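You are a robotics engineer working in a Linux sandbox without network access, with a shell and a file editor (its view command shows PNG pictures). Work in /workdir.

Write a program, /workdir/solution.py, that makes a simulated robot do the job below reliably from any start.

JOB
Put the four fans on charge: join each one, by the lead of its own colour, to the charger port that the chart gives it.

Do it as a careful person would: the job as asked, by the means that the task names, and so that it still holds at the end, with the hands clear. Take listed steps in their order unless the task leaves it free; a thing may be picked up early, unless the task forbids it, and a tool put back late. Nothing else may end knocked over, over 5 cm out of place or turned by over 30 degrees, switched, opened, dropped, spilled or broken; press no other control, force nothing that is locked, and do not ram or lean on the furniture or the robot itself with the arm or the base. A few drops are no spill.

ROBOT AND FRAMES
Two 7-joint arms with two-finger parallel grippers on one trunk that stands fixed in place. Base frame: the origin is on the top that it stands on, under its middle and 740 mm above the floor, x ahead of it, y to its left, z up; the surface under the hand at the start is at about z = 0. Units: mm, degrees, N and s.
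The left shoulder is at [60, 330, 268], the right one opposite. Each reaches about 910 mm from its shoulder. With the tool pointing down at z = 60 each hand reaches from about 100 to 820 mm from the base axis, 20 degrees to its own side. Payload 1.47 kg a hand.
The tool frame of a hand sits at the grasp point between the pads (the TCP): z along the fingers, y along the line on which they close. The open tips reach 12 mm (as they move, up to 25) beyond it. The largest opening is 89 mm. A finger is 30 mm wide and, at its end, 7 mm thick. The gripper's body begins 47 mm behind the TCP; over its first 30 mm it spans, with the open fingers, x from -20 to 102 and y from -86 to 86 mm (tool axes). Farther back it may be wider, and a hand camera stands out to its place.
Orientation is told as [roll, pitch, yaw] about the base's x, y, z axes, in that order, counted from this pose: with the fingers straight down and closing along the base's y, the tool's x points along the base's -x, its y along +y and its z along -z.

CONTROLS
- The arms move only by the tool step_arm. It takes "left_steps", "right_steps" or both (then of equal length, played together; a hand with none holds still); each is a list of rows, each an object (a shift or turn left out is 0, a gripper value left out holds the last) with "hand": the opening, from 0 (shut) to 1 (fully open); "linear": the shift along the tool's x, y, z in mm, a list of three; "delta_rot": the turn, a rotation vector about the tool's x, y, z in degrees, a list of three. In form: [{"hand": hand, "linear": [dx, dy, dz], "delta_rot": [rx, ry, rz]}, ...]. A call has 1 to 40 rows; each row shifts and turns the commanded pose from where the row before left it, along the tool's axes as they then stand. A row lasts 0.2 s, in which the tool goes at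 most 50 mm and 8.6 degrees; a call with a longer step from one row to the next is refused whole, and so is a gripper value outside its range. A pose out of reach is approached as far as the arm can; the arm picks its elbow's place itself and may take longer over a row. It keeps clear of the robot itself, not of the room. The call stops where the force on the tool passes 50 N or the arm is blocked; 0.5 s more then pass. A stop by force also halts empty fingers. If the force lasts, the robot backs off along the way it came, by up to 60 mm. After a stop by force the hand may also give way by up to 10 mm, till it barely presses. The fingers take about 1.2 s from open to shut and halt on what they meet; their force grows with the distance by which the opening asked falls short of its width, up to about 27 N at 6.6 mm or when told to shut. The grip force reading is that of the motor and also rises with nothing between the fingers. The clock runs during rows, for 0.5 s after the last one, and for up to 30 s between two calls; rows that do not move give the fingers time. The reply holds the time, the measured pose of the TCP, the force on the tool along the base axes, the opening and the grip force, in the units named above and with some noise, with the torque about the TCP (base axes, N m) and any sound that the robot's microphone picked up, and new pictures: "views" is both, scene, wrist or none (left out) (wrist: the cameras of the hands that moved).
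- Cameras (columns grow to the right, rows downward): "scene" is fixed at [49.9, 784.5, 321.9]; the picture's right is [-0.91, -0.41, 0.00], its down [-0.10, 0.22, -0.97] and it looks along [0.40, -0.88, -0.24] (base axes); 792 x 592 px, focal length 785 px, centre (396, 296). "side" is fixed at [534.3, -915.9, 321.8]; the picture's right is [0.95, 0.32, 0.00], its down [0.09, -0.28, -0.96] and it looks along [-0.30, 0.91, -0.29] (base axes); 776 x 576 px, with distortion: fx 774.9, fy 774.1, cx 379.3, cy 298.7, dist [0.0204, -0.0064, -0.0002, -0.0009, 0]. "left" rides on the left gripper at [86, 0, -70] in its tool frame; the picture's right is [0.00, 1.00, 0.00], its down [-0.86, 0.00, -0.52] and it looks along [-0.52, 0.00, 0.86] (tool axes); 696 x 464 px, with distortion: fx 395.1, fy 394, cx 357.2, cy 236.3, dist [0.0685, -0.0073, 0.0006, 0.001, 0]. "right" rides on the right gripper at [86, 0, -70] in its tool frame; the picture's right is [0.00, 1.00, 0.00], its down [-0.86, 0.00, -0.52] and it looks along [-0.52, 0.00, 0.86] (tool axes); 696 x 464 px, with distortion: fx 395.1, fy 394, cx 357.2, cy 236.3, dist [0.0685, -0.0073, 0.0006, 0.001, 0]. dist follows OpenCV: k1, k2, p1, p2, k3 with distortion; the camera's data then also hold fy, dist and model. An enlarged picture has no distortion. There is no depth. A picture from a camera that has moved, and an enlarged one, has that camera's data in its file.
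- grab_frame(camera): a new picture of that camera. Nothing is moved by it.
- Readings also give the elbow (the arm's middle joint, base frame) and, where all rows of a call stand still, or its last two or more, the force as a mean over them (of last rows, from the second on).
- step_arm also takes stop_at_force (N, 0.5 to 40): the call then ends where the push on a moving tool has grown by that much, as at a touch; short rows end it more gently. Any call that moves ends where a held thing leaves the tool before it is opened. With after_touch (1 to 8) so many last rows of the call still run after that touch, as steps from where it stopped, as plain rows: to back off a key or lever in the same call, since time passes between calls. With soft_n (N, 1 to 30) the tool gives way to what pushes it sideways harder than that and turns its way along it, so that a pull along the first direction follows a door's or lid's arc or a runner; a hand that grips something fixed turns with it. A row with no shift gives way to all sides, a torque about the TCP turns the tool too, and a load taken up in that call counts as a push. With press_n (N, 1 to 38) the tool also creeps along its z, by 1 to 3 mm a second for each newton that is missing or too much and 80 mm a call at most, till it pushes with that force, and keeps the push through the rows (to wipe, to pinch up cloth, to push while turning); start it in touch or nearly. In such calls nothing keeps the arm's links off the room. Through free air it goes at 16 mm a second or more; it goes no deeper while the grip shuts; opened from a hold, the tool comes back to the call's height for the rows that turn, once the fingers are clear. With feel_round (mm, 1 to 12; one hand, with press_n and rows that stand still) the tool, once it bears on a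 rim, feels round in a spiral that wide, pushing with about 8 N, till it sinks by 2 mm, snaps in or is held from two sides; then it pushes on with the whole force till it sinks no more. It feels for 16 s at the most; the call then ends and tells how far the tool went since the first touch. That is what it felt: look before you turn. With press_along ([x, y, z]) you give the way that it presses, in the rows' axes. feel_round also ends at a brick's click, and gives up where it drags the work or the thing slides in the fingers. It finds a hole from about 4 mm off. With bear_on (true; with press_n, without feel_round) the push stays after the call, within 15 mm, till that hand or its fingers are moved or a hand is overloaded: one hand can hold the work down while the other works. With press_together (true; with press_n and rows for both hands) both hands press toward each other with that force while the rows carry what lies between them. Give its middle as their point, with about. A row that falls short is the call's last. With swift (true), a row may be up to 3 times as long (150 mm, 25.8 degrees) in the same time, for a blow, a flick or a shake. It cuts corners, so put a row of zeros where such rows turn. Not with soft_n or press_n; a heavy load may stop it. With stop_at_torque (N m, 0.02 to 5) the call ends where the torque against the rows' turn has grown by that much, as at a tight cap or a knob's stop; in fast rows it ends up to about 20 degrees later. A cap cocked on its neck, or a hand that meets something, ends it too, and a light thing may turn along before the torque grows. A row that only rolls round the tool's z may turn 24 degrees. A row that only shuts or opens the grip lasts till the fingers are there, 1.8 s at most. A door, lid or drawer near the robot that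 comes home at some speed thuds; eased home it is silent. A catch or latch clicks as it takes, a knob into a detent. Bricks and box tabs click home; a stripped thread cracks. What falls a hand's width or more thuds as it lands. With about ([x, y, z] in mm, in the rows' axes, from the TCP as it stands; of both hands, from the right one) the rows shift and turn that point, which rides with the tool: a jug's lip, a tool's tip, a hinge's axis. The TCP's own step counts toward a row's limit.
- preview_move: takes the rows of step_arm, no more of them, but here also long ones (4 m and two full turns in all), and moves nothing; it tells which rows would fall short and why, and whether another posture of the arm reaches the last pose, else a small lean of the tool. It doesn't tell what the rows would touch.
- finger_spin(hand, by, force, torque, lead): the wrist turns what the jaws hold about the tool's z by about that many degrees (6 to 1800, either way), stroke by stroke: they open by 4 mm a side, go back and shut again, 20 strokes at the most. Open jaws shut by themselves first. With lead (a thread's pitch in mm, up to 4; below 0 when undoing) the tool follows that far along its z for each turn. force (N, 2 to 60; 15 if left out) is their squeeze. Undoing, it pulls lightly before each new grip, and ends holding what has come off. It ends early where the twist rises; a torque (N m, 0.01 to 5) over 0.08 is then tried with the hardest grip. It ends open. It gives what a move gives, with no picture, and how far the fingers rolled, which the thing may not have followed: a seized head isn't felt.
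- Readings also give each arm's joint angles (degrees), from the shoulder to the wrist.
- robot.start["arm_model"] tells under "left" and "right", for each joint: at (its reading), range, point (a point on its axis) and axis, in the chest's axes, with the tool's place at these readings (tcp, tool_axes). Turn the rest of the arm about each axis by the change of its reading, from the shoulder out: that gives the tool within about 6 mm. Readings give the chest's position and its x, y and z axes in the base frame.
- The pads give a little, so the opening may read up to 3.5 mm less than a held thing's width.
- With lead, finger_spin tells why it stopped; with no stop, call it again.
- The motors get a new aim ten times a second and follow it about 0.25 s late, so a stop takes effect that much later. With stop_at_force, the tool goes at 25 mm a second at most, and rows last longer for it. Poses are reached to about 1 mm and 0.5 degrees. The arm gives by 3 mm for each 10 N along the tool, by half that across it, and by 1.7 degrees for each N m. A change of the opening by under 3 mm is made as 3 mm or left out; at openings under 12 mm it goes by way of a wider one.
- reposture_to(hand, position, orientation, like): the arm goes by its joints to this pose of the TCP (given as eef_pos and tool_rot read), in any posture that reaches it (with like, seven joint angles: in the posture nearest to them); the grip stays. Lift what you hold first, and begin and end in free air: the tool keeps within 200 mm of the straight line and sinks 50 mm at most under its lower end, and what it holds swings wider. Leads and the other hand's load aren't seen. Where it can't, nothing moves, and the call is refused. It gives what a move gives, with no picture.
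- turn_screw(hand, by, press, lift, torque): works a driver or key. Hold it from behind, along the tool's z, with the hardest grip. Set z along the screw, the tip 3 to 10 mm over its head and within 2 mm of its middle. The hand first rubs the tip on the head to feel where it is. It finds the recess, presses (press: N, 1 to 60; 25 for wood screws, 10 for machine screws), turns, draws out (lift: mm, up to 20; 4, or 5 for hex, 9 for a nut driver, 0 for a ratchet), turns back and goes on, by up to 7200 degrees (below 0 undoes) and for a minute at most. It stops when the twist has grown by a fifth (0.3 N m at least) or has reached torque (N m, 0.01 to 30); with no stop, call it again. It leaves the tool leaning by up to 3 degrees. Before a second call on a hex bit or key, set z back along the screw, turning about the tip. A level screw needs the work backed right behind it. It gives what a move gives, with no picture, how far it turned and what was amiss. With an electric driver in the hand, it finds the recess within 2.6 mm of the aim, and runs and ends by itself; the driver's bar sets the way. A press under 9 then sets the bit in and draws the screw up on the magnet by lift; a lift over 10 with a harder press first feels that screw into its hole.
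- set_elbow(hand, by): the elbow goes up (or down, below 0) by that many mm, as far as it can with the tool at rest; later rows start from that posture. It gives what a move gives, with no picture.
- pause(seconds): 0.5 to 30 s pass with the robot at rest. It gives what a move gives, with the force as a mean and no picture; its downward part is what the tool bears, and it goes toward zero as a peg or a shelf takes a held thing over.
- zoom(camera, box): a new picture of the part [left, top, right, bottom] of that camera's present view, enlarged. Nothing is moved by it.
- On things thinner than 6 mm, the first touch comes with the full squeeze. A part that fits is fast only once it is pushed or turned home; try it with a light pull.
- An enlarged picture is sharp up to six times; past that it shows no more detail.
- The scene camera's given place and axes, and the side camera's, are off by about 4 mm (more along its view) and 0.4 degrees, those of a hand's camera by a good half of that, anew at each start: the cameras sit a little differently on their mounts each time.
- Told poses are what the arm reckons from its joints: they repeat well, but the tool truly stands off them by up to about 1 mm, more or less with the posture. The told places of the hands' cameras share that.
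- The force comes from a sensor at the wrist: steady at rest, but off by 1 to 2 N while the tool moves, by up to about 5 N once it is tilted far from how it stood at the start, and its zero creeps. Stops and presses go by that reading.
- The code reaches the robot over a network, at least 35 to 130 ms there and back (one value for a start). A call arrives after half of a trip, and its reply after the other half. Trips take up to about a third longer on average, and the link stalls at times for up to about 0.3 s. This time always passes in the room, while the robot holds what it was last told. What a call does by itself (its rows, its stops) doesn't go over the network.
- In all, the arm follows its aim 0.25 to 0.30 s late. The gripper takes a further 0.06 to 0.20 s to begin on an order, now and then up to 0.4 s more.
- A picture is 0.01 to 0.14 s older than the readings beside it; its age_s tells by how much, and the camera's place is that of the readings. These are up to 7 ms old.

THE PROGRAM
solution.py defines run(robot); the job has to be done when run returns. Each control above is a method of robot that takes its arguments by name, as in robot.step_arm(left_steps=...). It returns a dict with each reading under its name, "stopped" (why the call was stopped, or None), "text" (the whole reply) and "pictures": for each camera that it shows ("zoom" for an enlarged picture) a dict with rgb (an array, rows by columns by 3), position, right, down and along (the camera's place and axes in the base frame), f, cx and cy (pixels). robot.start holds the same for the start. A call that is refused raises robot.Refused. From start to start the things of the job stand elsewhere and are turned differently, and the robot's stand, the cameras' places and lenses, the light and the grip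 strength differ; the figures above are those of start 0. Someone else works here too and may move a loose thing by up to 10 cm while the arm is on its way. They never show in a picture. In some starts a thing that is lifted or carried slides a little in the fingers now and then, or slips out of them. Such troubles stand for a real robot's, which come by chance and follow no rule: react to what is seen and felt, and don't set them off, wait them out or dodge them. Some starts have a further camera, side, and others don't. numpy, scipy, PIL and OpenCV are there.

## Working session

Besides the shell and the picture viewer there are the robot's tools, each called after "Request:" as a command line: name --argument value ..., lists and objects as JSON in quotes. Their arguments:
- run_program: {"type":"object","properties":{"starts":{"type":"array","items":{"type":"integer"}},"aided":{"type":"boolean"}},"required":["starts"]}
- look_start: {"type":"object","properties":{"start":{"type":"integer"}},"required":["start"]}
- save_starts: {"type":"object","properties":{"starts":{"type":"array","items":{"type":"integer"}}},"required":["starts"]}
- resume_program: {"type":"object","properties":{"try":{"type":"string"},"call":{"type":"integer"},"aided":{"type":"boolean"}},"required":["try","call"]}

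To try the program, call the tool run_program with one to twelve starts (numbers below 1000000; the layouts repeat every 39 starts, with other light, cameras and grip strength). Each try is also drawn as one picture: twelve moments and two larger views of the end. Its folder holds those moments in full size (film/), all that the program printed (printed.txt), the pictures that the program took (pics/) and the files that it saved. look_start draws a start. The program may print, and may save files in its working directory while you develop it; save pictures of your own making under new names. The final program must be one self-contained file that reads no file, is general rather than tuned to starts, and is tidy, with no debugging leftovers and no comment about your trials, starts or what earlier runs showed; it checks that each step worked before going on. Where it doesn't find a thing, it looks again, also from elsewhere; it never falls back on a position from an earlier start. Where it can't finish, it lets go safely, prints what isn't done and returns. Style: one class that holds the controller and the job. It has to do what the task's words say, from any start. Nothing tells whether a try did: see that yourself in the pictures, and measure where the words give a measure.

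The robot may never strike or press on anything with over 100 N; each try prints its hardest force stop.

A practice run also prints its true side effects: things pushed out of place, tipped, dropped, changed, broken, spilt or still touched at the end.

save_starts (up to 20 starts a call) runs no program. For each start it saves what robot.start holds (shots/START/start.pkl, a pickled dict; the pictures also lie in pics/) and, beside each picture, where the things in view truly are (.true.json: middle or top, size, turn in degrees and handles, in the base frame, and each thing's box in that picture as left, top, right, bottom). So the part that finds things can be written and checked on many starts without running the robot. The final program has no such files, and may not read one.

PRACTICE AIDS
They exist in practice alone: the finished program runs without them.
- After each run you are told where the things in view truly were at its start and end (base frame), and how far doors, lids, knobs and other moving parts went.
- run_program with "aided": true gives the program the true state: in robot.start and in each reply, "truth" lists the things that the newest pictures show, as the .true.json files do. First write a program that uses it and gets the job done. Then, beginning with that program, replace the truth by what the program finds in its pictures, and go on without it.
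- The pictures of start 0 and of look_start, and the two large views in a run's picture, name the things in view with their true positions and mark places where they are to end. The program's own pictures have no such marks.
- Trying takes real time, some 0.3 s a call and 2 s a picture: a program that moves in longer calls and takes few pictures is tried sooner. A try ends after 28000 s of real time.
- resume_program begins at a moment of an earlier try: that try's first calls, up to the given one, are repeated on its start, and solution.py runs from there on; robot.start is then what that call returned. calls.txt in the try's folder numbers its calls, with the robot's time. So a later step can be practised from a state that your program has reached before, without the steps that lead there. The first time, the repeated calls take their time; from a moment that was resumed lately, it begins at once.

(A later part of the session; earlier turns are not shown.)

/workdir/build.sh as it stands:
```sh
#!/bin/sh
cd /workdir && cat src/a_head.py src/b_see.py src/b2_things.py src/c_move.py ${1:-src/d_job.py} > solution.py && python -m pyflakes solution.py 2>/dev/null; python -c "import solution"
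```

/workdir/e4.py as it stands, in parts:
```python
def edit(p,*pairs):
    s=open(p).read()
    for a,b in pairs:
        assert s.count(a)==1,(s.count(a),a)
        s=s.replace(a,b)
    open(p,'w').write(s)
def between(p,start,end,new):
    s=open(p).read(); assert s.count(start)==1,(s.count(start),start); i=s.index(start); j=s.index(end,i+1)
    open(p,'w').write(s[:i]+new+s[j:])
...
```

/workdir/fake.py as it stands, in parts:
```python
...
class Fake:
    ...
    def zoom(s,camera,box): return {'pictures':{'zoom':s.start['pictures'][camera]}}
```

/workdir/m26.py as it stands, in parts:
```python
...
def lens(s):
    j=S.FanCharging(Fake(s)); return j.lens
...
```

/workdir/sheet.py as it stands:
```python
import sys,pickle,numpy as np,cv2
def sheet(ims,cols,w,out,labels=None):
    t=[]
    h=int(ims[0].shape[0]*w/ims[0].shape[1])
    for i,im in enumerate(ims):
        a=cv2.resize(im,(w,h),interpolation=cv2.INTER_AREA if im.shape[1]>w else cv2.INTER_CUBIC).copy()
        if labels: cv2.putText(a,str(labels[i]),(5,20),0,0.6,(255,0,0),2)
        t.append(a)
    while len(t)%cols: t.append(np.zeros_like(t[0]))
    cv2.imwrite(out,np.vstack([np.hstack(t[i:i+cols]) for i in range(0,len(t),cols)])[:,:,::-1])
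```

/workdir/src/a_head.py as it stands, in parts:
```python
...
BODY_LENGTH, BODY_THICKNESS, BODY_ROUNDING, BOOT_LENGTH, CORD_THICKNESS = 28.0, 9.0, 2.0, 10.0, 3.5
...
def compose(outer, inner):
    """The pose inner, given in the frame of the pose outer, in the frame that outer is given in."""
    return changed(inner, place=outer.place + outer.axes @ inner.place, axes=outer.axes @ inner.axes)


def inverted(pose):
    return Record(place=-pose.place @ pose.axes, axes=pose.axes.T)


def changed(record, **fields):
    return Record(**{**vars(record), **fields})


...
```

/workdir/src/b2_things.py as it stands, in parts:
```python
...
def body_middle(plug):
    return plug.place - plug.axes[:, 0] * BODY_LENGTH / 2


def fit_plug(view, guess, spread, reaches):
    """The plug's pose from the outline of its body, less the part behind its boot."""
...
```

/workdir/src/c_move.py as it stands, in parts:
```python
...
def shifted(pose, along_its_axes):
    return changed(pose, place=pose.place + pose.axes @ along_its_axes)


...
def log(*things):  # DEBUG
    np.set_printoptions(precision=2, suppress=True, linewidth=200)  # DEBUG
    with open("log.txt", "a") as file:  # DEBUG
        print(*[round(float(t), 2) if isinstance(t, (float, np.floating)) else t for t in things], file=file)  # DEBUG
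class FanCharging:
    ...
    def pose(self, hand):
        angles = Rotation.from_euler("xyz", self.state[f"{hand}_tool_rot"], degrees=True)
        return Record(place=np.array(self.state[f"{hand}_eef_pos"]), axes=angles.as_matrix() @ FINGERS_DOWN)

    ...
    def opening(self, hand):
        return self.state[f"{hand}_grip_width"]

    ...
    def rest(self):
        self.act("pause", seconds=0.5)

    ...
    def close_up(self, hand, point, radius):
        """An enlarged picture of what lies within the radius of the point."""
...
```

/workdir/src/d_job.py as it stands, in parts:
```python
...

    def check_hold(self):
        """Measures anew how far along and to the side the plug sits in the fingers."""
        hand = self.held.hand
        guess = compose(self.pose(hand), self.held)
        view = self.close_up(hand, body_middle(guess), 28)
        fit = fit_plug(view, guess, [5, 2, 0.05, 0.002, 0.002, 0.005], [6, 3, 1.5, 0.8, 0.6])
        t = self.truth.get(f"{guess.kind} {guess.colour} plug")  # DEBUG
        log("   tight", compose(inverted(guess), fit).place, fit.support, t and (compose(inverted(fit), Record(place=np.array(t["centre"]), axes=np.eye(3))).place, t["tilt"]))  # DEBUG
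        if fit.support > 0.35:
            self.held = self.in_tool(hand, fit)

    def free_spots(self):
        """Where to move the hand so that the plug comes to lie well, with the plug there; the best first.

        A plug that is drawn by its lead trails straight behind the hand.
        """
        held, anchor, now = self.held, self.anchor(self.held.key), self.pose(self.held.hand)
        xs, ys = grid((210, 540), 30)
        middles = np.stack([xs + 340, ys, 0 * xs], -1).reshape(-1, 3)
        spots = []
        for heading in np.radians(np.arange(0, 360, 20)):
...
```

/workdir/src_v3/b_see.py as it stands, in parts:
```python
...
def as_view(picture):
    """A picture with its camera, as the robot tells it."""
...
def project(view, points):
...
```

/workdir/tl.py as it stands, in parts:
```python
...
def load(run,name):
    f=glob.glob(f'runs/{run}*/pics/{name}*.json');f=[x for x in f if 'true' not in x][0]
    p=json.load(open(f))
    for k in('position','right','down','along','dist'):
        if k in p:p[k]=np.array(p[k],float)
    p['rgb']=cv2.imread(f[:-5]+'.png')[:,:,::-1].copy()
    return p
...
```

```bash
cd /workdir; cat src/c_move.py
```

```text
# ---------------------------------------------------------------------------------------------
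# Grips and obstacles

def grip_at(tilt, height, behind):
    """The tool's pose in the frame of a lying thing of this height, pinched with this slant.

    The fingers' lower corner stays just off the bench, so far behind the thing's front face.
    """
    sin, cos = np.sin(tilt), np.cos(tilt)
    axes = frame([sin, 0, cos], [cos, 0, -sin])
    corner = np.array([-behind, 0, 1.0 - height / 2])
    return Record(place=corner + axes @ [FINGER_HALF_WIDTH, 0, -FINGER_TIP], axes=axes, tilt=tilt)


def seating_grips(plug):
    """Grips that leave the front of the plug free for its socket; the best first."""
    return [grip_at(tilt, plug.height, min(2 * FINGER_HALF_WIDTH * np.sin(tilt) + FRONT_LEFT_FREE, REARMOST_GRIP))
            for tilt in SEATING_TILTS]


def carrying_grips(thing):
    """Grips from either end of a thing that only has to be laid elsewhere; the best first."""
    about_face = Record(place=np.array([-BODY_LENGTH, 0, 0]), axes=upright(np.pi))
    grips = [grip_at(tilt, thing.height, BODY_LENGTH / 2 + FINGER_HALF_WIDTH * np.sin(tilt) ** 4)
             for tilt in CARRYING_TILTS]
    return [either for grip in grips for either in (grip, compose(about_face, grip))]


def neck_of(plug):
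    """The piece of a lying plug's lead just behind its boot, as a thing to pinch."""
    along = BODY_LENGTH + BOOT_LENGTH + 6
    return changed(shifted(plug, [BODY_LENGTH / 2 - along, 0, 0]), across=CORD_THICKNESS, along=along, plug=plug)


def seated_tools(socket, held):
    """The two poses of the tool in which the held plug is home in the socket."""
    face = socket.axes[:, 0 if held.flat else 1]
    return [compose(Record(place=socket.place, axes=frame(-UP, way * face)), inverted(held)) for way in (1, -1)]


def raised(pose, height):
    return changed(pose, place=pose.place + UP * height)


def shifted(pose, along_its_axes):
    return changed(pose, place=pose.place + pose.axes @ along_its_axes)


def other_hand(hand):
    return HANDS[hand == "left"]


def hand_near(point):
    return HANDS[int(point[1] < 0)]


def other_end(key):
    colour, kind = key
    return colour, "small" if kind == "large" else "large"


def joined(postures):
    """Several pairs of postures and their costs as one."""
    return [np.concatenate(part) for part in zip(*postures)]


def furniture_solids(fans, ports, chart):
    """The fans on their tray, the charger, and the chart with all that lies behind it."""
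    def standing(thing, x, half, top, rounding=0.0):
        middle = (thing.place + thing.axes[:, 0] * x) * [1, 1, 0]
        return prism(middle, [*half, top], thing.axes, rounding)

    solids = []
    for fan in fans:
        solids += [standing(fan, 9, (107, 62), 10), standing(fan, -33, (53, HANDLE_HALF_WIDTH), FAN_TOP),
                   standing(fan, -40, (12, 32), 30)]
        solids += [standing(fan, 58.5, (0, 0), top, radius) for radius, top in ((46, 42), (36, 48), (28, 52))]
    charger = changed(ports[0], place=np.mean([port.place for port in ports], 0))
    solids += [standing(charger, -PORT_OFFSET, CHARGER_HALF, CHARGER_TOP), standing(charger, -PORT_OFFSET, (12, 143), 6)]
    axes = chart_axes(chart.heading)
    solids += [prism(chart.foot + axes @ [0, -CHART_LENGTH / 2, 150], [CHART_HALF_WIDTH, CHART_LENGTH / 2, 150], axes),
               standing(Record(place=chart.foot, axes=upright(chart.heading)), 330, (100, 2000), 2000)]
    return solids


# ---------------------------------------------------------------------------------------------
# The controller and the job

class Setback(Exception):
    """A step did not work."""


class Awkward(Setback):
    """A thing can't be taken where it lies."""


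import time  # DEBUG
def log(*things):  # DEBUG
    np.set_printoptions(precision=2, suppress=True, linewidth=200)  # DEBUG
    with open("log.txt", "a") as file:  # DEBUG
        print(*[round(float(t), 2) if isinstance(t, (float, np.floating)) else t for t in things], file=file)  # DEBUG
class FanCharging:
    """The robot's controls, the planning of its moves, and the job.

    A key is a plug's colour and kind; it also names the socket that the plug belongs in.
    """

    def __init__(self, robot):
        self.robot = robot
        self.state = robot.start
        self.calls = 0  # DEBUG
        self.truth = {}  # DEBUG
        chest, chest_axes = np.array(self.state["chest position"]), np.array(self.state["chest axes"])
        self.chain = {h: arm_chain(self.state["arm_model"][h], chest, chest_axes) for h in HANDS}
        self.lens = {h: self.in_tool(h, as_view(self.state["pictures"][h])) for h in HANDS}
        self.mount = {h: Record(place=np.zeros(3), axes=np.eye(3)) for h in HANDS}
        self.gains = {h: np.ones(3, np.float32) for h in HANDS}
        self.solids = robot_solids(self.chain.values())
        self.solids += [prism(picture["position"], [40, 40, 40])
                        for name, picture in self.state["pictures"].items() if name not in HANDS]
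        self.keep_out = [prism(chain.points[0] * [1, 1, 0], [0, 0, chain.points[0][2]], rounding=COLUMN_KEEP_OUT)
                         for chain in self.chain.values()]
        self.furniture = [prism([550, 0, 0], [400, 450, 210]), prism([730, 0, 0], [250, 450, 290]),
                          prism([830, 0, 0], [200, 2000, 2000])]
        self.random = np.random.default_rng(0)
        self.fans, self.ports, self.chart, self.sockets = {}, None, None, {}
        self.seated, self.jammed = set(), set()
        self.known_seats = {}
        self.last_seen = {}
        self.mishaps = []
        self.out_of_reach = {h: [] for h in HANDS}
        self.depth_error = dict.fromkeys(HANDS, 0.0)
        self.other_leads = np.empty((0, 3))
        self.held = None
        self.popped = False

    # -----------------------------------------------------------------------------------------
    # Readings and controls

    def act(self, control, **arguments):
        """Works a control, and notices if a plug is pulled out or lost meanwhile."""
        self.state = getattr(self.robot, control)(**arguments)
        self.calls += 1  # DEBUG
        if self.state["time"] > 1600: raise TimeoutError  # DEBUG
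        heard = [line for line in self.state["text"].split("\n") if "heard" in line]  # DEBUG
        if heard or self.state["stopped"]: log("      #", self.calls, control, heard, str(self.state["stopped"])[:150])  # DEBUG
        self.popped |= self.heard("pop")
        held = self.held
        if held and ("left the tool" in str(self.state["stopped"]) or self.opening(held.hand) < held.across - 2.5):
            log("   LOST", self.pose(held.hand).place, self.opening(held.hand))  # DEBUG
            self.held, self.last_seen[held.key] = None, self.pose(held.hand).place
            self.set_opening(held.hand, held.across + 12)
            self.lift(held.hand, 30)
            raise Setback("it slipped out of the fingers")

    def heard(self, sound):
        return any("heard" in line and sound in line for line in self.state["text"].splitlines())

    def pose(self, hand):
        angles = Rotation.from_euler("xyz", self.state[f"{hand}_tool_rot"], degrees=True)
        return Record(place=np.array(self.state[f"{hand}_eef_pos"]), axes=angles.as_matrix() @ FINGERS_DOWN)

    def joints(self, hand):
        return np.radians(self.state[f"{hand}_joint angles"])

    def force(self, hand):
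        return np.array(self.state[f"{hand}_force"])

    def opening(self, hand):
        return self.state[f"{hand}_grip_width"]

    def in_tool(self, hand, pose):
        return compose(inverted(self.pose(hand)), pose)

    def distance(self, hand, pose):
        return np.linalg.norm(self.pose(hand).place - pose.place)

    def set_opening(self, hand, width):
        self.act("step_arm", **{f"{hand}_steps": [{"hand": float(np.clip(width / FULL_OPENING, 0, 1))}]})

    def trace(self, hand, poses, **options):
        """Moves the tool through the poses, a row for each; tells whether it was stopped."""
        rows = [{"linear": ((after.place - before.place) @ before.axes).tolist(),
                 "delta_rot": np.degrees(turn_between(before.axes, after.axes)).tolist()}
                for before, after in zip([self.pose(hand)] + poses, poses)]
        for first in range(0, len(rows), 40):
            self.act("step_arm", **{f"{hand}_steps": rows[first:first + 40]}, **options)
            if self.state["stopped"]:
                return True
        return False

    def glide(self, hand, goal, step=30.0, still=0, **options):
        """Moves the tool along a straight line, then rests some rows; tells whether it was stopped."""
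        now = self.pose(hand)
        twist = turn_between(now.axes, goal.axes)
        count = int(max(self.distance(hand, goal) / step, np.linalg.norm(twist) / 0.12)) + 1
        poses = [Record(place=now.place + share * (goal.place - now.place), axes=now.axes @ turn(share * twist))
                 for share in np.arange(1, count + 1) / count]
        return self.trace(hand, poses + [goal] * still, **options)

    def settle(self, hand, goal):
        """Moves the tool to the pose, and corrects what it is off sideways; tells whether it met something."""
        for _ in range(3):
            if self.glide(hand, goal, step=8, still=2, stop_at_force=10):
                return True
            if np.linalg.norm((self.pose(hand).place - goal.place)[:2]) < 0.35:
                break
        return False

    def lift(self, hand, height, step=30.0):
        self.glide(hand, raised(self.pose(hand), height), step)

    def rest(self):
        self.act("pause", seconds=0.5)

    def corrected(self, hand, reply, name):
        """The reply's picture as a view, with its true colours and its camera's true place."""
        view = as_view(reply["pictures"][name])
        self.calls += 1  # DEBUG
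        log("      pic", self.calls, hand)  # DEBUG
        self.truth = {t["name"]: t for t in (reply.get("truth") or [])}  # DEBUG
        true = compose(view, self.mount[hand])
        return changed(view, rgb=view.rgb * self.gains[hand], place=true.place, axes=true.axes)

    def picture(self, hand):
        return self.corrected(hand, self.robot.grab_frame(camera=hand), hand)

    def close_up(self, hand, point, radius):
        """An enlarged picture of what lies within the radius of the point."""
        camera = compose(self.pose(hand), self.lens[hand])
        size = np.array(camera.rgb.shape[1::-1])
        half = size * np.clip(radius / pixel_size(camera, point) / size[1], 1 / 12, 1 / 2)
        middle = np.clip(project(camera, point), half, size - half)
        box = np.round(np.concatenate([middle - half, middle + half])).astype(int).tolist()
        return self.corrected(hand, self.robot.zoom(camera=hand, box=box), "zoom")

    # -----------------------------------------------------------------------------------------
    # Planning and making free moves

    def obstacles(self):
        """Everything that stands on the bench, with the plugs that are already in their sockets."""
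        standing = [prism(self.sockets[key].place + UP * 22, [5, 9, 22], self.sockets[key].axes)
                    for key in self.seated]
        return self.solids + self.furniture + standing

    def anchor(self, key):
        """Where the other end of the plug's lead is plugged in, or None."""
        return self.sockets[other_end(key)].place if other_end(key) in self.seated else None

    def hand_room(self, place, axes, opening):
        """How far a hand in each of these poses stays from the obstacles."""
        spheres = hand_spheres(opening)
        middles = place[..., None, :] + spheres[:, :3] @ axes.swapaxes(-1, -2)
        return (distance_to(self.obstacles() + self.keep_out, middles) - spheres[:, 3]).min(-1)

    def covering(self, hand, joints, opening):
        """The middles and radii of the spheres that cover the hand, then the arm, in these postures."""
        tcp, tool, points, _ = forward(self.chain[hand], joints)
        spheres = hand_spheres(opening)
        links, link_radii = arm_spheres(points)
        middles = np.concatenate([tcp[..., None, :] + spheres[:, :3] @ tool.swapaxes(-1, -2), links], -2)
        return middles, np.concatenate([spheres[:, 3], link_radii])

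    def clearance(self, hand, joints, opening, alone=False):
        """How far the arm stays from everything else in each posture; alone: the other arm aside."""
        middles, radii = self.covering(hand, joints, opening)
        points = forward(self.chain[hand], joints)[2]
        of_hand = np.arange(len(radii)) < len(hand_spheres(opening))
        gaps = [distance_to(self.obstacles(), middles) - radii, middles[..., 2] - radii,
                distance_to(self.keep_out, middles[..., of_hand, :]) - radii[of_hand]]
        for share in (0.35, 0.7):
            upper_arm = points[..., 1, None, :] * (1 - share) + points[..., 2, None, :] * share
            gaps.append(np.linalg.norm(middles[..., of_hand, :] - upper_arm, axis=-1) - radii[of_hand] - 50)
        if not alone:
            other = other_hand(hand)
            theirs, their_radii = self.covering(other, self.joints(other), self.opening(other))
            big, their_big = radii > 12, their_radii > 12
            apart = np.linalg.norm(middles[..., big, None, :] - theirs[their_big], axis=-1)
            gaps.append((apart - radii[big, None] - their_radii[their_big] - 20).min(-1))
        return np.concatenate(gaps, -1).min(-1)

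    def postures(self, hand, pose, opening, drop=0.0, alone=False):
        """Postures that hold the pose, and the same pose lower by drop; with how awkward each is."""
        chain, position, tool = self.chain[hand], pose.place, pose.axes
        if self.hand_room(position - UP * drop, tool, opening) < 0:
            return NO_POSTURES
        seeds = self.random.uniform(np.radians([-40, -80, -110, 70, -80, 30, -180]),
                                    np.radians([150, 70, 50, 160, 80, 130, 180]), (48, 7))
        joints, arrived = inverse(chain, np.vstack([seeds, self.joints(hand)]), position, tool)
        joints = joints[arrived]
        joints[:, 6] = (joints[:, 6] + np.pi) % (2 * np.pi) - np.pi
        cost, lower = np.zeros(len(joints)), joints
        failures = sum(np.linalg.norm(position - place) < 50 for place in self.out_of_reach[hand])
        for depth in sorted({0.0, drop / 2, drop}):
            if not len(joints):
                break
            lower, arrived = inverse(chain, lower, position - UP * depth, tool)
            gap, margin = self.clearance(hand, lower, opening, alone), joint_margin(chain, lower)
            cost = np.maximum(cost, 8 * np.maximum(0.3 - margin, 0) + 8 * np.maximum(lower[:, 3] - 2.75, 0)
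                              + 4 * np.maximum(0.6 - lower[:, 5], 0))
            fit = arrived & (gap > 0) & (margin > 0.07) & (lower[:, 3] < 2.97) & (lower[:, 5] > 0.15)
            joints, lower, cost = joints[fit], lower[fit], cost[fit]
        return joints, cost + failures + 0.25 * np.linalg.norm(joints[:, :6] - EASY_POSTURE, axis=1)

    def in_straight_reach(self, hand, goals):
        """For each pose, whether the hand gets there along a straight line without hitting anything."""
        chain, now, opening = self.chain[hand], self.pose(hand), self.opening(hand)
        shifts = np.array([goal.place - now.place for goal in goals])
        twists = np.array([turn_between(now.axes, goal.axes) for goal in goals])
        joints, fit = np.tile(self.joints(hand), (len(goals), 1)), np.ones(len(goals), bool)
        least = min(0.0, self.clearance(hand, joints[0], opening) - 0.5)
        for share in np.linspace(0, 1, 13)[1:]:
            joints, arrived = inverse(chain, joints, now.place + share * shifts, now.axes @ turn(share * twists), 8)
            fit &= (arrived & (self.clearance(hand, joints, opening) > least)
                    & (joint_margin(chain, joints) > 0.03) & (joints[:, 3] < 2.97))
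        return fit

    @staticmethod
    def effort(start, goal):
        """What a move between postures costs."""
        return 0.25 * np.linalg.norm(goal - start, axis=-1)

    def route(self, hand, start, goal, opening, alone=False):
        """Postures to pass through so that the TCP goes over an arch, or straight, and hits nothing.

        A held lead whose other end is plugged in is left slack on the way.
        """
        chain = self.chain[hand]
        anchor = self.anchor(self.held.key) if self.held and self.held.hand == hand else None
        ends = forward(chain, np.stack([start, goal]))[0]
        count = int(max(np.abs(goal - start).max() / 0.12, np.linalg.norm(ends[1] - ends[0]) / 20, 4)) + 1
        share = np.linspace(0, 1, count)[:, None]
        least = min(0.0, self.clearance(hand, start, opening, alone) - 0.5)
        for lift in (60, 130, 0) if ends[:, 2].min() < 240 and count > 5 else (0, 60, 130):
            line = ends[0] + share * (ends[1] - ends[0]) + UP * lift * np.minimum(1, 4 * np.minimum(share, 1 - share))
            if anchor is not None:
                stretch = np.linalg.norm(line - anchor, axis=1)
                if stretch.max() > max(SLACK_REACH, stretch[0] + 10, stretch[-1] + 10):
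                    continue
            path, arrived = inverse(chain, start + share * (goal - start), line)
            if not (arrived.all() and np.abs(np.diff(path, axis=0)).max() < 0.4 and path[1:, 3].max() < 3.0
                    and joint_margin(chain, path[1:]).min() > 0.01
                    and self.clearance(hand, path, opening, alone).min() > least):
                continue
            stops, at = [], 0
            while at < count - 1:
                for to in range(count - 1, at, -1):
                    cut = np.linspace(path[at], path[to], to - at + 1)
                    stray = forward(chain, cut)[0] - line[at:to + 1]
                    if (np.abs(stray).max() < 35 and stray[:, 2].min() > -10 - lift / 4
                            and self.clearance(hand, cut, opening, alone).min() > least):
                        break
                stops.append(path[to])
                at = to
            return stops
        return None

    def follow(self, hand, stops):
        """Goes through the postures, by rows where the arm refuses; tells whether it came to the last."""
        for joints in stops:
            count = int(np.abs(joints - self.joints(hand)) @ [20, 20, 14, 14, 8, 8, 8]) + 3
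            tcp, tool, _, _ = forward(self.chain[hand], np.linspace(self.joints(hand), joints, count))
            poses = [Record(place=place, axes=axes) for place, axes in zip(tcp[1:], tool[1:])]
            angles = Rotation.from_matrix(tool[-1] @ FINGERS_DOWN).as_euler("xyz", degrees=True)
            try:
                self.act("reposture_to", hand=hand, position=tcp[-1].tolist(), orientation=angles.tolist(),
                         like=np.degrees(joints).tolist())
            except self.robot.Refused:
                import sys; log("   refused", hand, tcp[-1].round(), np.degrees(joints).round(), str(sys.exc_info()[1])[:200])  # DEBUG
                self.trace(hand, poses)
            log("      at", self.calls, hand, self.state["time"], tcp[-1].round(), np.degrees(joints).round(), np.abs(np.degrees(self.joints(hand) - joints)).max().round(), self.force(hand))  # DEBUG
            if self.state["stopped"] or self.distance(hand, poses[-1]) > 8:
                log("   astray", self.distance(hand, poses[-1]), self.state["text"][:300].replace("\n", " "))  # DEBUG
                self.out_of_reach[hand].append(forward(self.chain[hand], stops[-1])[0])
                self.known_seats.clear()
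                return False
        return True

    def travel(self, hand, goals, costs):
        """Takes the hand to the best of these postures that it can get to, an empty one if need be by its home."""
        for by_home in (False, True):
            if by_home and not (len(goals) and self.held is None and self.go_home(hand)):
                break
            if self.go_straight(hand, goals, costs):
                return True
        return False

    def go_straight(self, hand, goals, costs):
        """Takes the hand to the best of these postures that has a route from where it is."""
        ranked = goals[np.argsort(costs + self.effort(self.joints(hand), goals))[:16]]
        routes = (self.route(hand, self.joints(hand), goal, self.opening(hand)) for goal in ranked)
        return any(self.follow(hand, stops) for stops in islice(filter(None, routes), 3))

    def go_home(self, hand):
        """Takes the hand out of the way, up at its own side."""
        home = Record(place=np.array([300.0, SIDE[hand] * 500, 350]), axes=FINGERS_DOWN)
        if self.distance(hand, home) < 10:
            return True
        for rise in (0, 60, 60):
            if rise:
                self.lift(hand, rise)
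            turned = [changed(home, axes=upright(angle) @ home.axes) for angle in np.radians([0, 90, 180, 270])]
            if self.go_straight(hand, *joined(self.postures(hand, pose, FULL_OPENING) for pose in turned)):
                return True
        return False

    def look_at(self, hand, point, distance, headings=(0.0,), slant=0.0):
        """Brings the hand's camera to face the point from above; gives its picture, or None.

        A heading is the way from the camera towards the fingers; slant tips the view that way.
        """
        self.go_home(other_hand(hand))
        found = []
        for heading in headings:
            along = level(heading) * np.sin(slant) - UP * np.cos(slant)
            camera = Record(place=point - distance * along, axes=frame(np.cross(UP, level(heading)), along))
            found.append(self.postures(hand, compose(camera, inverted(self.lens[hand])), FULL_OPENING + 20))
        if not self.travel(hand, *joined(found)):
            return None
        self.rest()
        return self.picture(hand)
```

```bash
cd /workdir; cat > /tmp/sc.py <<'E'
import pickle, numpy as np
np.set_printoptions(precision=2, suppress=True, linewidth=200)
for n in range(29):
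    s=pickle.load(open(f'shots/{n}/start.pkl','rb'))
    out=[]
    for k,p in s['pictures'].items():
        if k in('left','right'): continue
        out.append(f"{k} {np.round(p['position'])} {np.round(p['along'],2)} f={p['f']:.0f} {p['rgb'].shape[1::-1]}")
    print(n,*out)
E
python /tmp/sc.py; ls; ls tries 2>/dev/null | tail -5
```

```text
0 scene [ 50. 784. 322.] [ 0.4  -0.88 -0.24] f=785 (792, 592) side [ 534. -916.  322.] [-0.3   0.91 -0.29] f=775 (776, 576)
1 scene [655. 908. 317.] [-0.42 -0.86 -0.29] f=803 (792, 592) side [  97.  -12. 1107.] [ 0.21  0.06 -0.98] f=653 (776, 576)
2 scene [ 102. -812.  318.] [ 0.32  0.92 -0.22] f=813 (792, 592) side [  82.  -16. 1053.] [ 0.24  0.07 -0.97] f=610 (776, 576)
3 scene [ 106. -791.  360.] [ 0.29  0.91 -0.28] f=780 (792, 592) side [ -44.   22. 1029.] [ 0.37  0.04 -0.93] f=634 (776, 576)
4 scene [  3. 862. 466.] [ 0.42 -0.78 -0.46] f=760 (792, 592) side [  16.   84. 1066.] [ 0.29 -0.04 -0.96] f=644 (776, 576)
5 scene [561. 696. 520.] [-0.33 -0.8  -0.5 ] f=645 (792, 592) side [  22.  -45. 1152.] [ 0.23 -0.06 -0.97] f=762 (776, 576)
6 scene [632. 901. 507.] [-0.36 -0.8  -0.48] f=696 (792, 592) side [  85.  256. 1098.] [ 0.17 -0.16 -0.97] f=619 (776, 576)
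7 scene [  54. -767.  394.] [ 0.4   0.85 -0.35] f=714 (792, 592) side [ 128.  115. 1072.] [ 0.14 -0.1  -0.99] f=571 (776, 576)
8 scene [ -58. -885.  339.] [ 0.51  0.82 -0.25] f=813 (792, 592) side [644. 786. 372.] [-0.42 -0.86 -0.28] f=770 (776, 576)
9 scene [ 112. -751.  563.] [ 0.26  0.8  -0.54] f=625 (792, 592) side [  47.  482. 1123.] [ 0.25 -0.35 -0.9 ] f=640 (776, 576)
10 scene [ 108. -988.  344.] [ 0.24  0.93 -0.27] f=777 (792, 592) side [374. 765. 344.] [-0.12 -0.96 -0.25] f=787 (776, 576)
11 scene [ 92. 789. 319.] [ 0.33 -0.91 -0.24] f=786 (792, 592) side [-184. -242. 1342.] [ 0.4   0.13 -0.91] f=787 (776, 576)
12 scene [ 20. 982. 418.] [ 0.38 -0.84 -0.38] f=683 (792, 592) side [ 186.  141. 1107.] [ 0.08 -0.07 -0.99] f=553 (776, 576)
13 scene [  53. -831.  383.] [ 0.33  0.89 -0.32] f=755 (792, 592) side [  99.  -88. 1052.] [ 0.19  0.12 -0.97] f=695 (776, 576)
14 scene [619. 742. 454.] [-0.4  -0.82 -0.4 ] f=771 (792, 592) side [  57. -252. 1036.] [ 0.24  0.18 -0.95] f=588 (776, 576)
15 scene [  -2. -838.  319.] [ 0.45  0.85 -0.26] f=724 (792, 592) side [  30.  -60. 1056.] [ 0.29  0.07 -0.95] f=622 (776, 576)
16 scene [451. 870. 357.] [-0.24 -0.93 -0.29] f=753 (792, 592) side [ -77. -209. 1108.] [ 0.29  0.12 -0.95] f=726 (776, 576)
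17 scene [129. 780. 413.] [ 0.26 -0.9  -0.35] f=762 (792, 592) side [  17. -256.  998.] [ 0.3   0.2  -0.93] f=592 (776, 576)
18 scene [ 130. -797.  540.] [ 0.24  0.83 -0.51] f=651 (792, 592) side [-171. -151. 1364.] [ 0.35  0.17 -0.92] f=787 (776, 576)
19 scene [ 342. -906.  333.] [-0.03  0.96 -0.26] f=769 (792, 592) side [  83.  268. 1085.] [ 0.21 -0.2  -0.96] f=566 (776, 576)
20 scene [ 109. -816.  553.] [ 0.26  0.75 -0.61] f=813 (792, 592) side [  56.   30. 1063.] [ 0.25 -0.04 -0.97] f=626 (776, 576)
21 scene [279. 950. 406.] [-0.09 -0.93 -0.35] f=730 (792, 592) side [-129.  239. 1022.] [ 0.37 -0.27 -0.89] f=787 (776, 576)
22 scene [ 611. -872.  327.] [-0.41  0.88 -0.24] f=773 (792, 592) side [   7. -524.  881.] [ 0.36  0.57 -0.74] f=787 (776, 576)
23 scene [-67. 935. 314.] [ 0.45 -0.86 -0.24] f=763 (792, 592) side [ 326. -708.  314.] [-0.02  0.97 -0.22] f=780 (776, 576)
24 scene [ 74. 803. 357.] [ 0.33 -0.89 -0.31] f=708 (792, 592) side [  89. -523. 1121.] [ 0.2   0.37 -0.91] f=587 (776, 576)
25 scene [ 94. 789. 527.] [ 0.28 -0.82 -0.49] f=720 (792, 592) side [ -13.   69. 1040.] [ 0.34 -0.08 -0.94] f=624 (776, 576)
26 scene [ 173. -783.  429.] [ 0.22  0.9  -0.38] f=726 (792, 592) side [ -46.   11. 1019.] [ 0.37  0.06 -0.93] f=635 (776, 576)
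27 scene [  88. -790.  443.] [ 0.32  0.86 -0.4 ] f=724 (792, 592) side [ 205.  155. 1113.] [ 0.05 -0.08 -1.  ] f=552 (776, 576)
28 scene [  9. 926. 437.] [ 0.39 -0.84 -0.38] f=743 (792, 592) side [  28.  105. 1064.] [ 0.28 -0.06 -0.96] f=632 (776, 576)
build.sh
cl.py
dv.py
e1.py
e2.py
e3.py
e4.py
exp.sh
exp1.py
fake.py
fx.py
keep.pkl
kin.py
kl.sh
lg.sh
lib.py
lv.py
m1.py
m10.py
m11.py
m12.py
m13.py
m14.py
m15.py
m16.py
m17.py
m18.py
m19.py
m2.py
m20.py
m21.py
m22.py
m23.py
m24.py
m25.py
m26.py
m27.py
m28.py
m29.py
m3.py
m30.py
m4.py
m5.py
m6.py
m7.py
m8.py
m9.py
ms.py
p1.py
p10.py
p2.py
p3.py
p4.py
p5.py
p6.py
p7.py
p8.py
p9.py
pics
pk.py
ps.py
runs
sh.py
sheet.py
shots
sm.py
solution.py
src
src_v1
src_v2
src_v3
start0
t1.py
t2.py
t3.py
tights.pkl
tl.py
v
```

```bash
cd /workdir; cat lv.py; cat pk.py; cat sm.py; cat kl.sh; cat e4.py
```

```text
from dv import *
import re
from m15 import nums
S.log=lambda *a:None
def entries(d):
    """pictures of a run with the log lines that follow each"""
    fs=[f for f in sorted(glob.glob(d+'/pics/*.png'),key=lambda f:int(f.split('/')[-1].split('_')[0])) if not f.split('/')[-1].startswith('000')]
    M={h:(S.Record(place=np.zeros(3),axes=np.eye(3)),np.ones(3,np.float32)) for h in S.HANDS}; out=[]; key=None
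    for l in open(d+'/log.txt'):
        if l.startswith('mount'):
            v=nums(l); M[l.split()[1]]=(S.Record(place=np.array(v[:3]),axes=S.turn(np.radians(v[3:6]))),np.float32(v[6:9]))
        if l.startswith('=='): key=tuple(re.findall(r"'(\w+)'",l))
        if l.startswith('      pic') and len(out)<len(fs):
            h=l.split()[2]; out.append(S.Record(file=fs[len(out)],hand=h,key=key,lines=[],cal=M[h]))
        elif out: out[-1].lines.append(l.rstrip())
    return out
def view(e):
    v=pic(e.file); t=S.compose(v,e.cal[0]); return S.changed(v,rgb=v.rgb*e.cal[1],place=t.place,axes=t.axes)
def draw(v,fit,im=None,c=(255,0,0)):
    im=np.ascontiguousarray(np.clip(v.rgb*255,0,255).astype(np.uint8)) if im is None else im
    C=np.array([[-28*i,(j-.5)*fit.across,(k-.5)*fit.height] for i,j,k in np.ndindex(2,2,2)])
    p=S.project(v,fit.place+C@fit.axes.T).astype(int)
    for a in range(8):
        for b in (1,2,4):
            if not a&b: cv2.line(im,tuple(p[a].tolist()),tuple(p[a|b].tolist()),c,1)
    return im
# pk.py RUN_startS KEY(e.g. ps) COLS W [first] [count]: pictures taken during attempts at that plug, with the log line after each
import sys,re,glob,cv2
from sheet import sheet
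d='runs/'+sys.argv[1]; want=sys.argv[2]; first=int(sys.argv[5]) if len(sys.argv)>5 else 0; count=int(sys.argv[6]) if len(sys.argv)>6 else 12
fs=[f for f in sorted(glob.glob(d+'/pics/*.png'),key=lambda f:int(f.split('/')[-1].split('_')[0])) if not f.split('/')[-1].startswith('000')]
L=open(d+'/log.txt').read().split('\n'); k=0; key=''; out=[]
for i,l in enumerate(L):
    if l.startswith('=='): key=''.join(x[0] for x in re.findall(r"'(\w+)'",l))
    if l.startswith('      pic'):
        if key==want and k<len(fs): out.append((fs[k],(L[i+1].split() or [''])[0]))
        k+=1
print(len(out)); out=out[first:first+count]
sheet([cv2.imread(f)[:,:,::-1] for f,_ in out],int(sys.argv[3]),int(sys.argv[4]),'v/o.png',[f"{first+j} {f.split('/')[-1][:3]} {t}" for j,(f,t) in enumerate(out)])
import re,glob,sys
for d in sorted(glob.glob(f'runs/{sys.argv[1]}_*'),key=lambda d:int(d.split('start')[1])):
    o=d.split('start')[1]+':'; 
    for l in open(d+'/log.txt'):
        if l.startswith('=='): o+=f" |{''.join(x[0] for x in re.findall(chr(39)+r'(\w+)'+chr(39),l))}@{float(l.split()[-2]):.0f} "
        if l.startswith('   pushed'): o+='S' if ' True ' in l else 'H' if float(re.sub(r'\[.*?\]','',l).split()[4])>20 else '.'
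        if l.startswith('   sweep'): o+='~'
        if l.startswith('   lay '): o+='L'
        if l.startswith('   LOST'): o+='!'
        if l.startswith('   astray'): o+='a'
        if l.startswith('   touch'): o+='t'
        if l.startswith('   pieces'): o+='c'
        if 'pop' in l: o+='P'
    print(o)
#!/bin/sh
# usage: kl.sh run_start from_call to_call [extra-grep-v]
awk -v a=$2 -v b=$3 '/^==/{t=$(NF-1)} t>=a && t<=b' runs/$1/log.txt | grep -v "^      pic\|^      at\|   seen\|stopped in row .* the force on the tool changed${4:+\|$4}" | sed 's/np.float64//g;s/np.float32//g;s/array//g;s/  */ /g' | cut -c1-170 | uniq
def edit(p,*pairs):
    s=open(p).read()
    for a,b in pairs:
        assert s.count(a)==1,(s.count(a),a)
        s=s.replace(a,b)
    open(p,'w').write(s)
def between(p,start,end,new):
    s=open(p).read(); assert s.count(start)==1,(s.count(start),start); i=s.index(start); j=s.index(end,i+1)
    open(p,'w').write(s[:i]+new+s[j:])
A,B,B2,C,D=['src/'+n+'.py' for n in ('a_head','b_see','b2_things','c_move','d_job')]
```

```bash
cd /workdir; sed -n 236,246p src/d_job.py; cat dv.py | head -40; cat m27.py; ls runs | tail -14; ls runs/017_start3 runs/017_start3/pics | head -30
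```

```text
        """Measures anew how far along and to the side the plug sits in the fingers."""
        hand = self.held.hand
        guess = compose(self.pose(hand), self.held)
        view = self.close_up(hand, body_middle(guess), 28)
        fit = fit_plug(view, guess, [5, 2, 0.05, 0.002, 0.002, 0.005], [6, 3, 1.5, 0.8, 0.6])
        t = self.truth.get(f"{guess.kind} {guess.colour} plug")  # DEBUG
        log("   tight", compose(inverted(guess), fit).place, fit.support, t and (compose(inverted(fit), Record(place=np.array(t["centre"]), axes=np.eye(3))).place, t["tilt"]))  # DEBUG
        if fit.support > 0.35:
            self.held = self.in_tool(hand, fit)

    def free_spots(self):
import glob,json,cv2,numpy as np,pickle
import solution as S
from fake import truth
from sheet import sheet
def pic(f):
    p=json.load(open(f[:-4]+'.json')); p['rgb']=cv2.imread(f)[:,:,::-1].copy(); return S.as_view(p)
def files(run,pat=''): return [f for f in sorted(glob.glob(f'runs/{run}/pics/*.png')) if pat in f.split('/')[-1]]
def save(im,f='v/o.png'): cv2.imwrite(f,im[:,:,::-1])
np.set_printoptions(precision=2,suppress=True,linewidth=170)
from fake import Fake
def calibrated(run,s):
    """list of (file, hand, view) with white balance and finger calibration"""
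    j=S.FanCharging(Fake(s)); out=[]; M={}
    for h in S.HANDS:
        ims=[j.lens[h].rgb]+[pic(f).rgb for f in files(run,h)[1:2]]
        a=np.radians(31.146); nom=S.changed(j.lens[h],rgb=np.max(ims,0),place=np.array([86.,0,-70]),axes=S.frame([0,1,0],[-np.sin(a),0,np.cos(a)]))
        L=S.fitted_lens(nom); M[h]=((L.place-nom.place)@nom.axes,nom.axes.T@L.axes,S.white_balance(ims))
    h='left'
    for f in files(run):
        n=f.split('/')[-1]
        if n.startswith('000'): continue
        if 'left' in n: h='left'
        if 'right' in n: h='right'
        v=pic(f); sh,R,g=M[h]
        out.append((n[:-4],h,S.changed(v,rgb=v.rgb*g,place=v.place+v.axes@sh,axes=v.axes@R)))
    return out
# collect in-hand pictures (tool frame) with truth -> tights.pkl
from lv import *
import sys,pickle
def collect(run):
  for d in sorted(glob.glob(f'runs/{run}_*')):
    s=int(d.split('start')[1]); L=S.FanCharging(Fake(s)).lens; grip=None; k=0
    for e in entries(d):
        for l in e.lines:
            l=l.replace('np.float64','').replace('np.float32','')
            if l.startswith('   tight') and 'None' not in l:
                v=nums(l); p=S.lying_plug(*e.key,flat,np.zeros(3),0)
                t=np.radians(grip); back=2*15*np.sin(t)+1.8 if run=='016' else min(2*15*np.sin(t)+3.5,23)
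                g=S.grip_at(t,p.height,back); k+=1
                yield S.Record(run=run,s=s,key=e.key,file=e.file,cal=e.cal,lens=S.changed(S.compose(L[e.hand],e.cal[0]),rgb=None),held=S.changed(p,**vars(S.inverted(g))),k=k,grip=grip,
                    pitch=(90-v[-1] if k==1 else v[-1]),centre=np.array(v[4:7]),prop=prop)
            if l.startswith('   plan'): grip=nums(l)[0]
            if l.startswith('   close'): flat='True' in l; k=0; prop=nums(l)[4]
def tview(r):
    v=pic(r.file); return S.changed(v,rgb=v.rgb*r.cal[1],place=r.lens.place,axes=r.lens.axes)
if __name__=='__main__':
    R=[r for run in sys.argv[1:] for r in collect(run)]; pickle.dump(R,open('tights.pkl','wb')); print(len(R))
016_start6
016_start8
017_start10
017_start16
017_start18
017_start2
017_start21
017_start22
017_start23
017_start24
017_start3
017_start5
017_start6
017_start8
runs/017_start3:
calls.txt
film
film.png
log.txt
pics
printed.txt
solution.py

runs/017_start3/pics:
000_left.json
000_left.png
000_right.json
000_right.png
000_scene.json
000_scene.png
000_side.json
000_side.png
006_left.json
006_left.png
012_right.json
012_right.png
018_left.json
018_left.png
023_left.json
023_left.png
028_left.json
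028_left.png
036_zoom.json
036_zoom.png
```

```bash
cd /workdir; cp -r src src_v4; cat > /tmp/ed.py <<'E'
from e4 import *
between(D,'    def check_hold(self):','    def free_spots(self):','''    def check_hold(self):
        """Measures anew how far along and to the side the plug sits in the fingers."""
        hand, guess = self.held.hand, self.held
        view = self.close_up(hand, compose(self.pose(hand), shifted(guess, [-BODY_LENGTH / 2, 0, 0])).place, 28)
        view = changed(view, place=self.lens[hand].place, axes=self.lens[hand].axes)
        fit = fit_plug(view, guess, [5, 2, 0.05, 0.002, 0.002, 0.005], [6, 3, 1.5, 0.8, 0.6])
        log("   tight", compose(inverted(guess), fit).place, fit.support)  # DEBUG
        if fit.support > 0.35:
            self.held = fit
        if self.pose(hand).axes[2, 2] < -0.69 and compose(self.pose(hand), self.held).axes[2, 0] < -0.8:  # DEBUG
            import pickle  # DEBUG
            self.rest()  # DEBUG
            camera = as_view(self.robot.start["pictures"]["scene"]); point = body_middle(compose(self.pose(hand), self.held))  # DEBUG
            size = np.array(camera.rgb.shape[1::-1]); half = size / 12; middle = np.clip(project(camera, point), half, size - half)  # DEBUG
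            reply = self.robot.zoom(camera="scene", box=np.round(np.concatenate([middle - half, middle + half])).astype(int).tolist())  # DEBUG
            log("      pic", self.calls, hand)  # DEBUG
            pickle.dump(dict(picture=reply["pictures"]["zoom"], truth=reply.get("truth"), own=self.truth, held=self.held, tool=self.pose(hand), opening=self.opening(hand), socket=self.sockets[guess.key],  # DEBUG
                             view=changed(view, rgb=(view.rgb.clip(0, 1) * 255).astype(np.uint8)), time=self.state["time"]), open(f"side{self.calls:04}.pkl", "wb"))  # DEBUG

''')
edit(C,('> 1600:','> 620:'))
E
PYTHONPATH=. python /tmp/ed.py && ./build.sh
```

```text
(no output)
```

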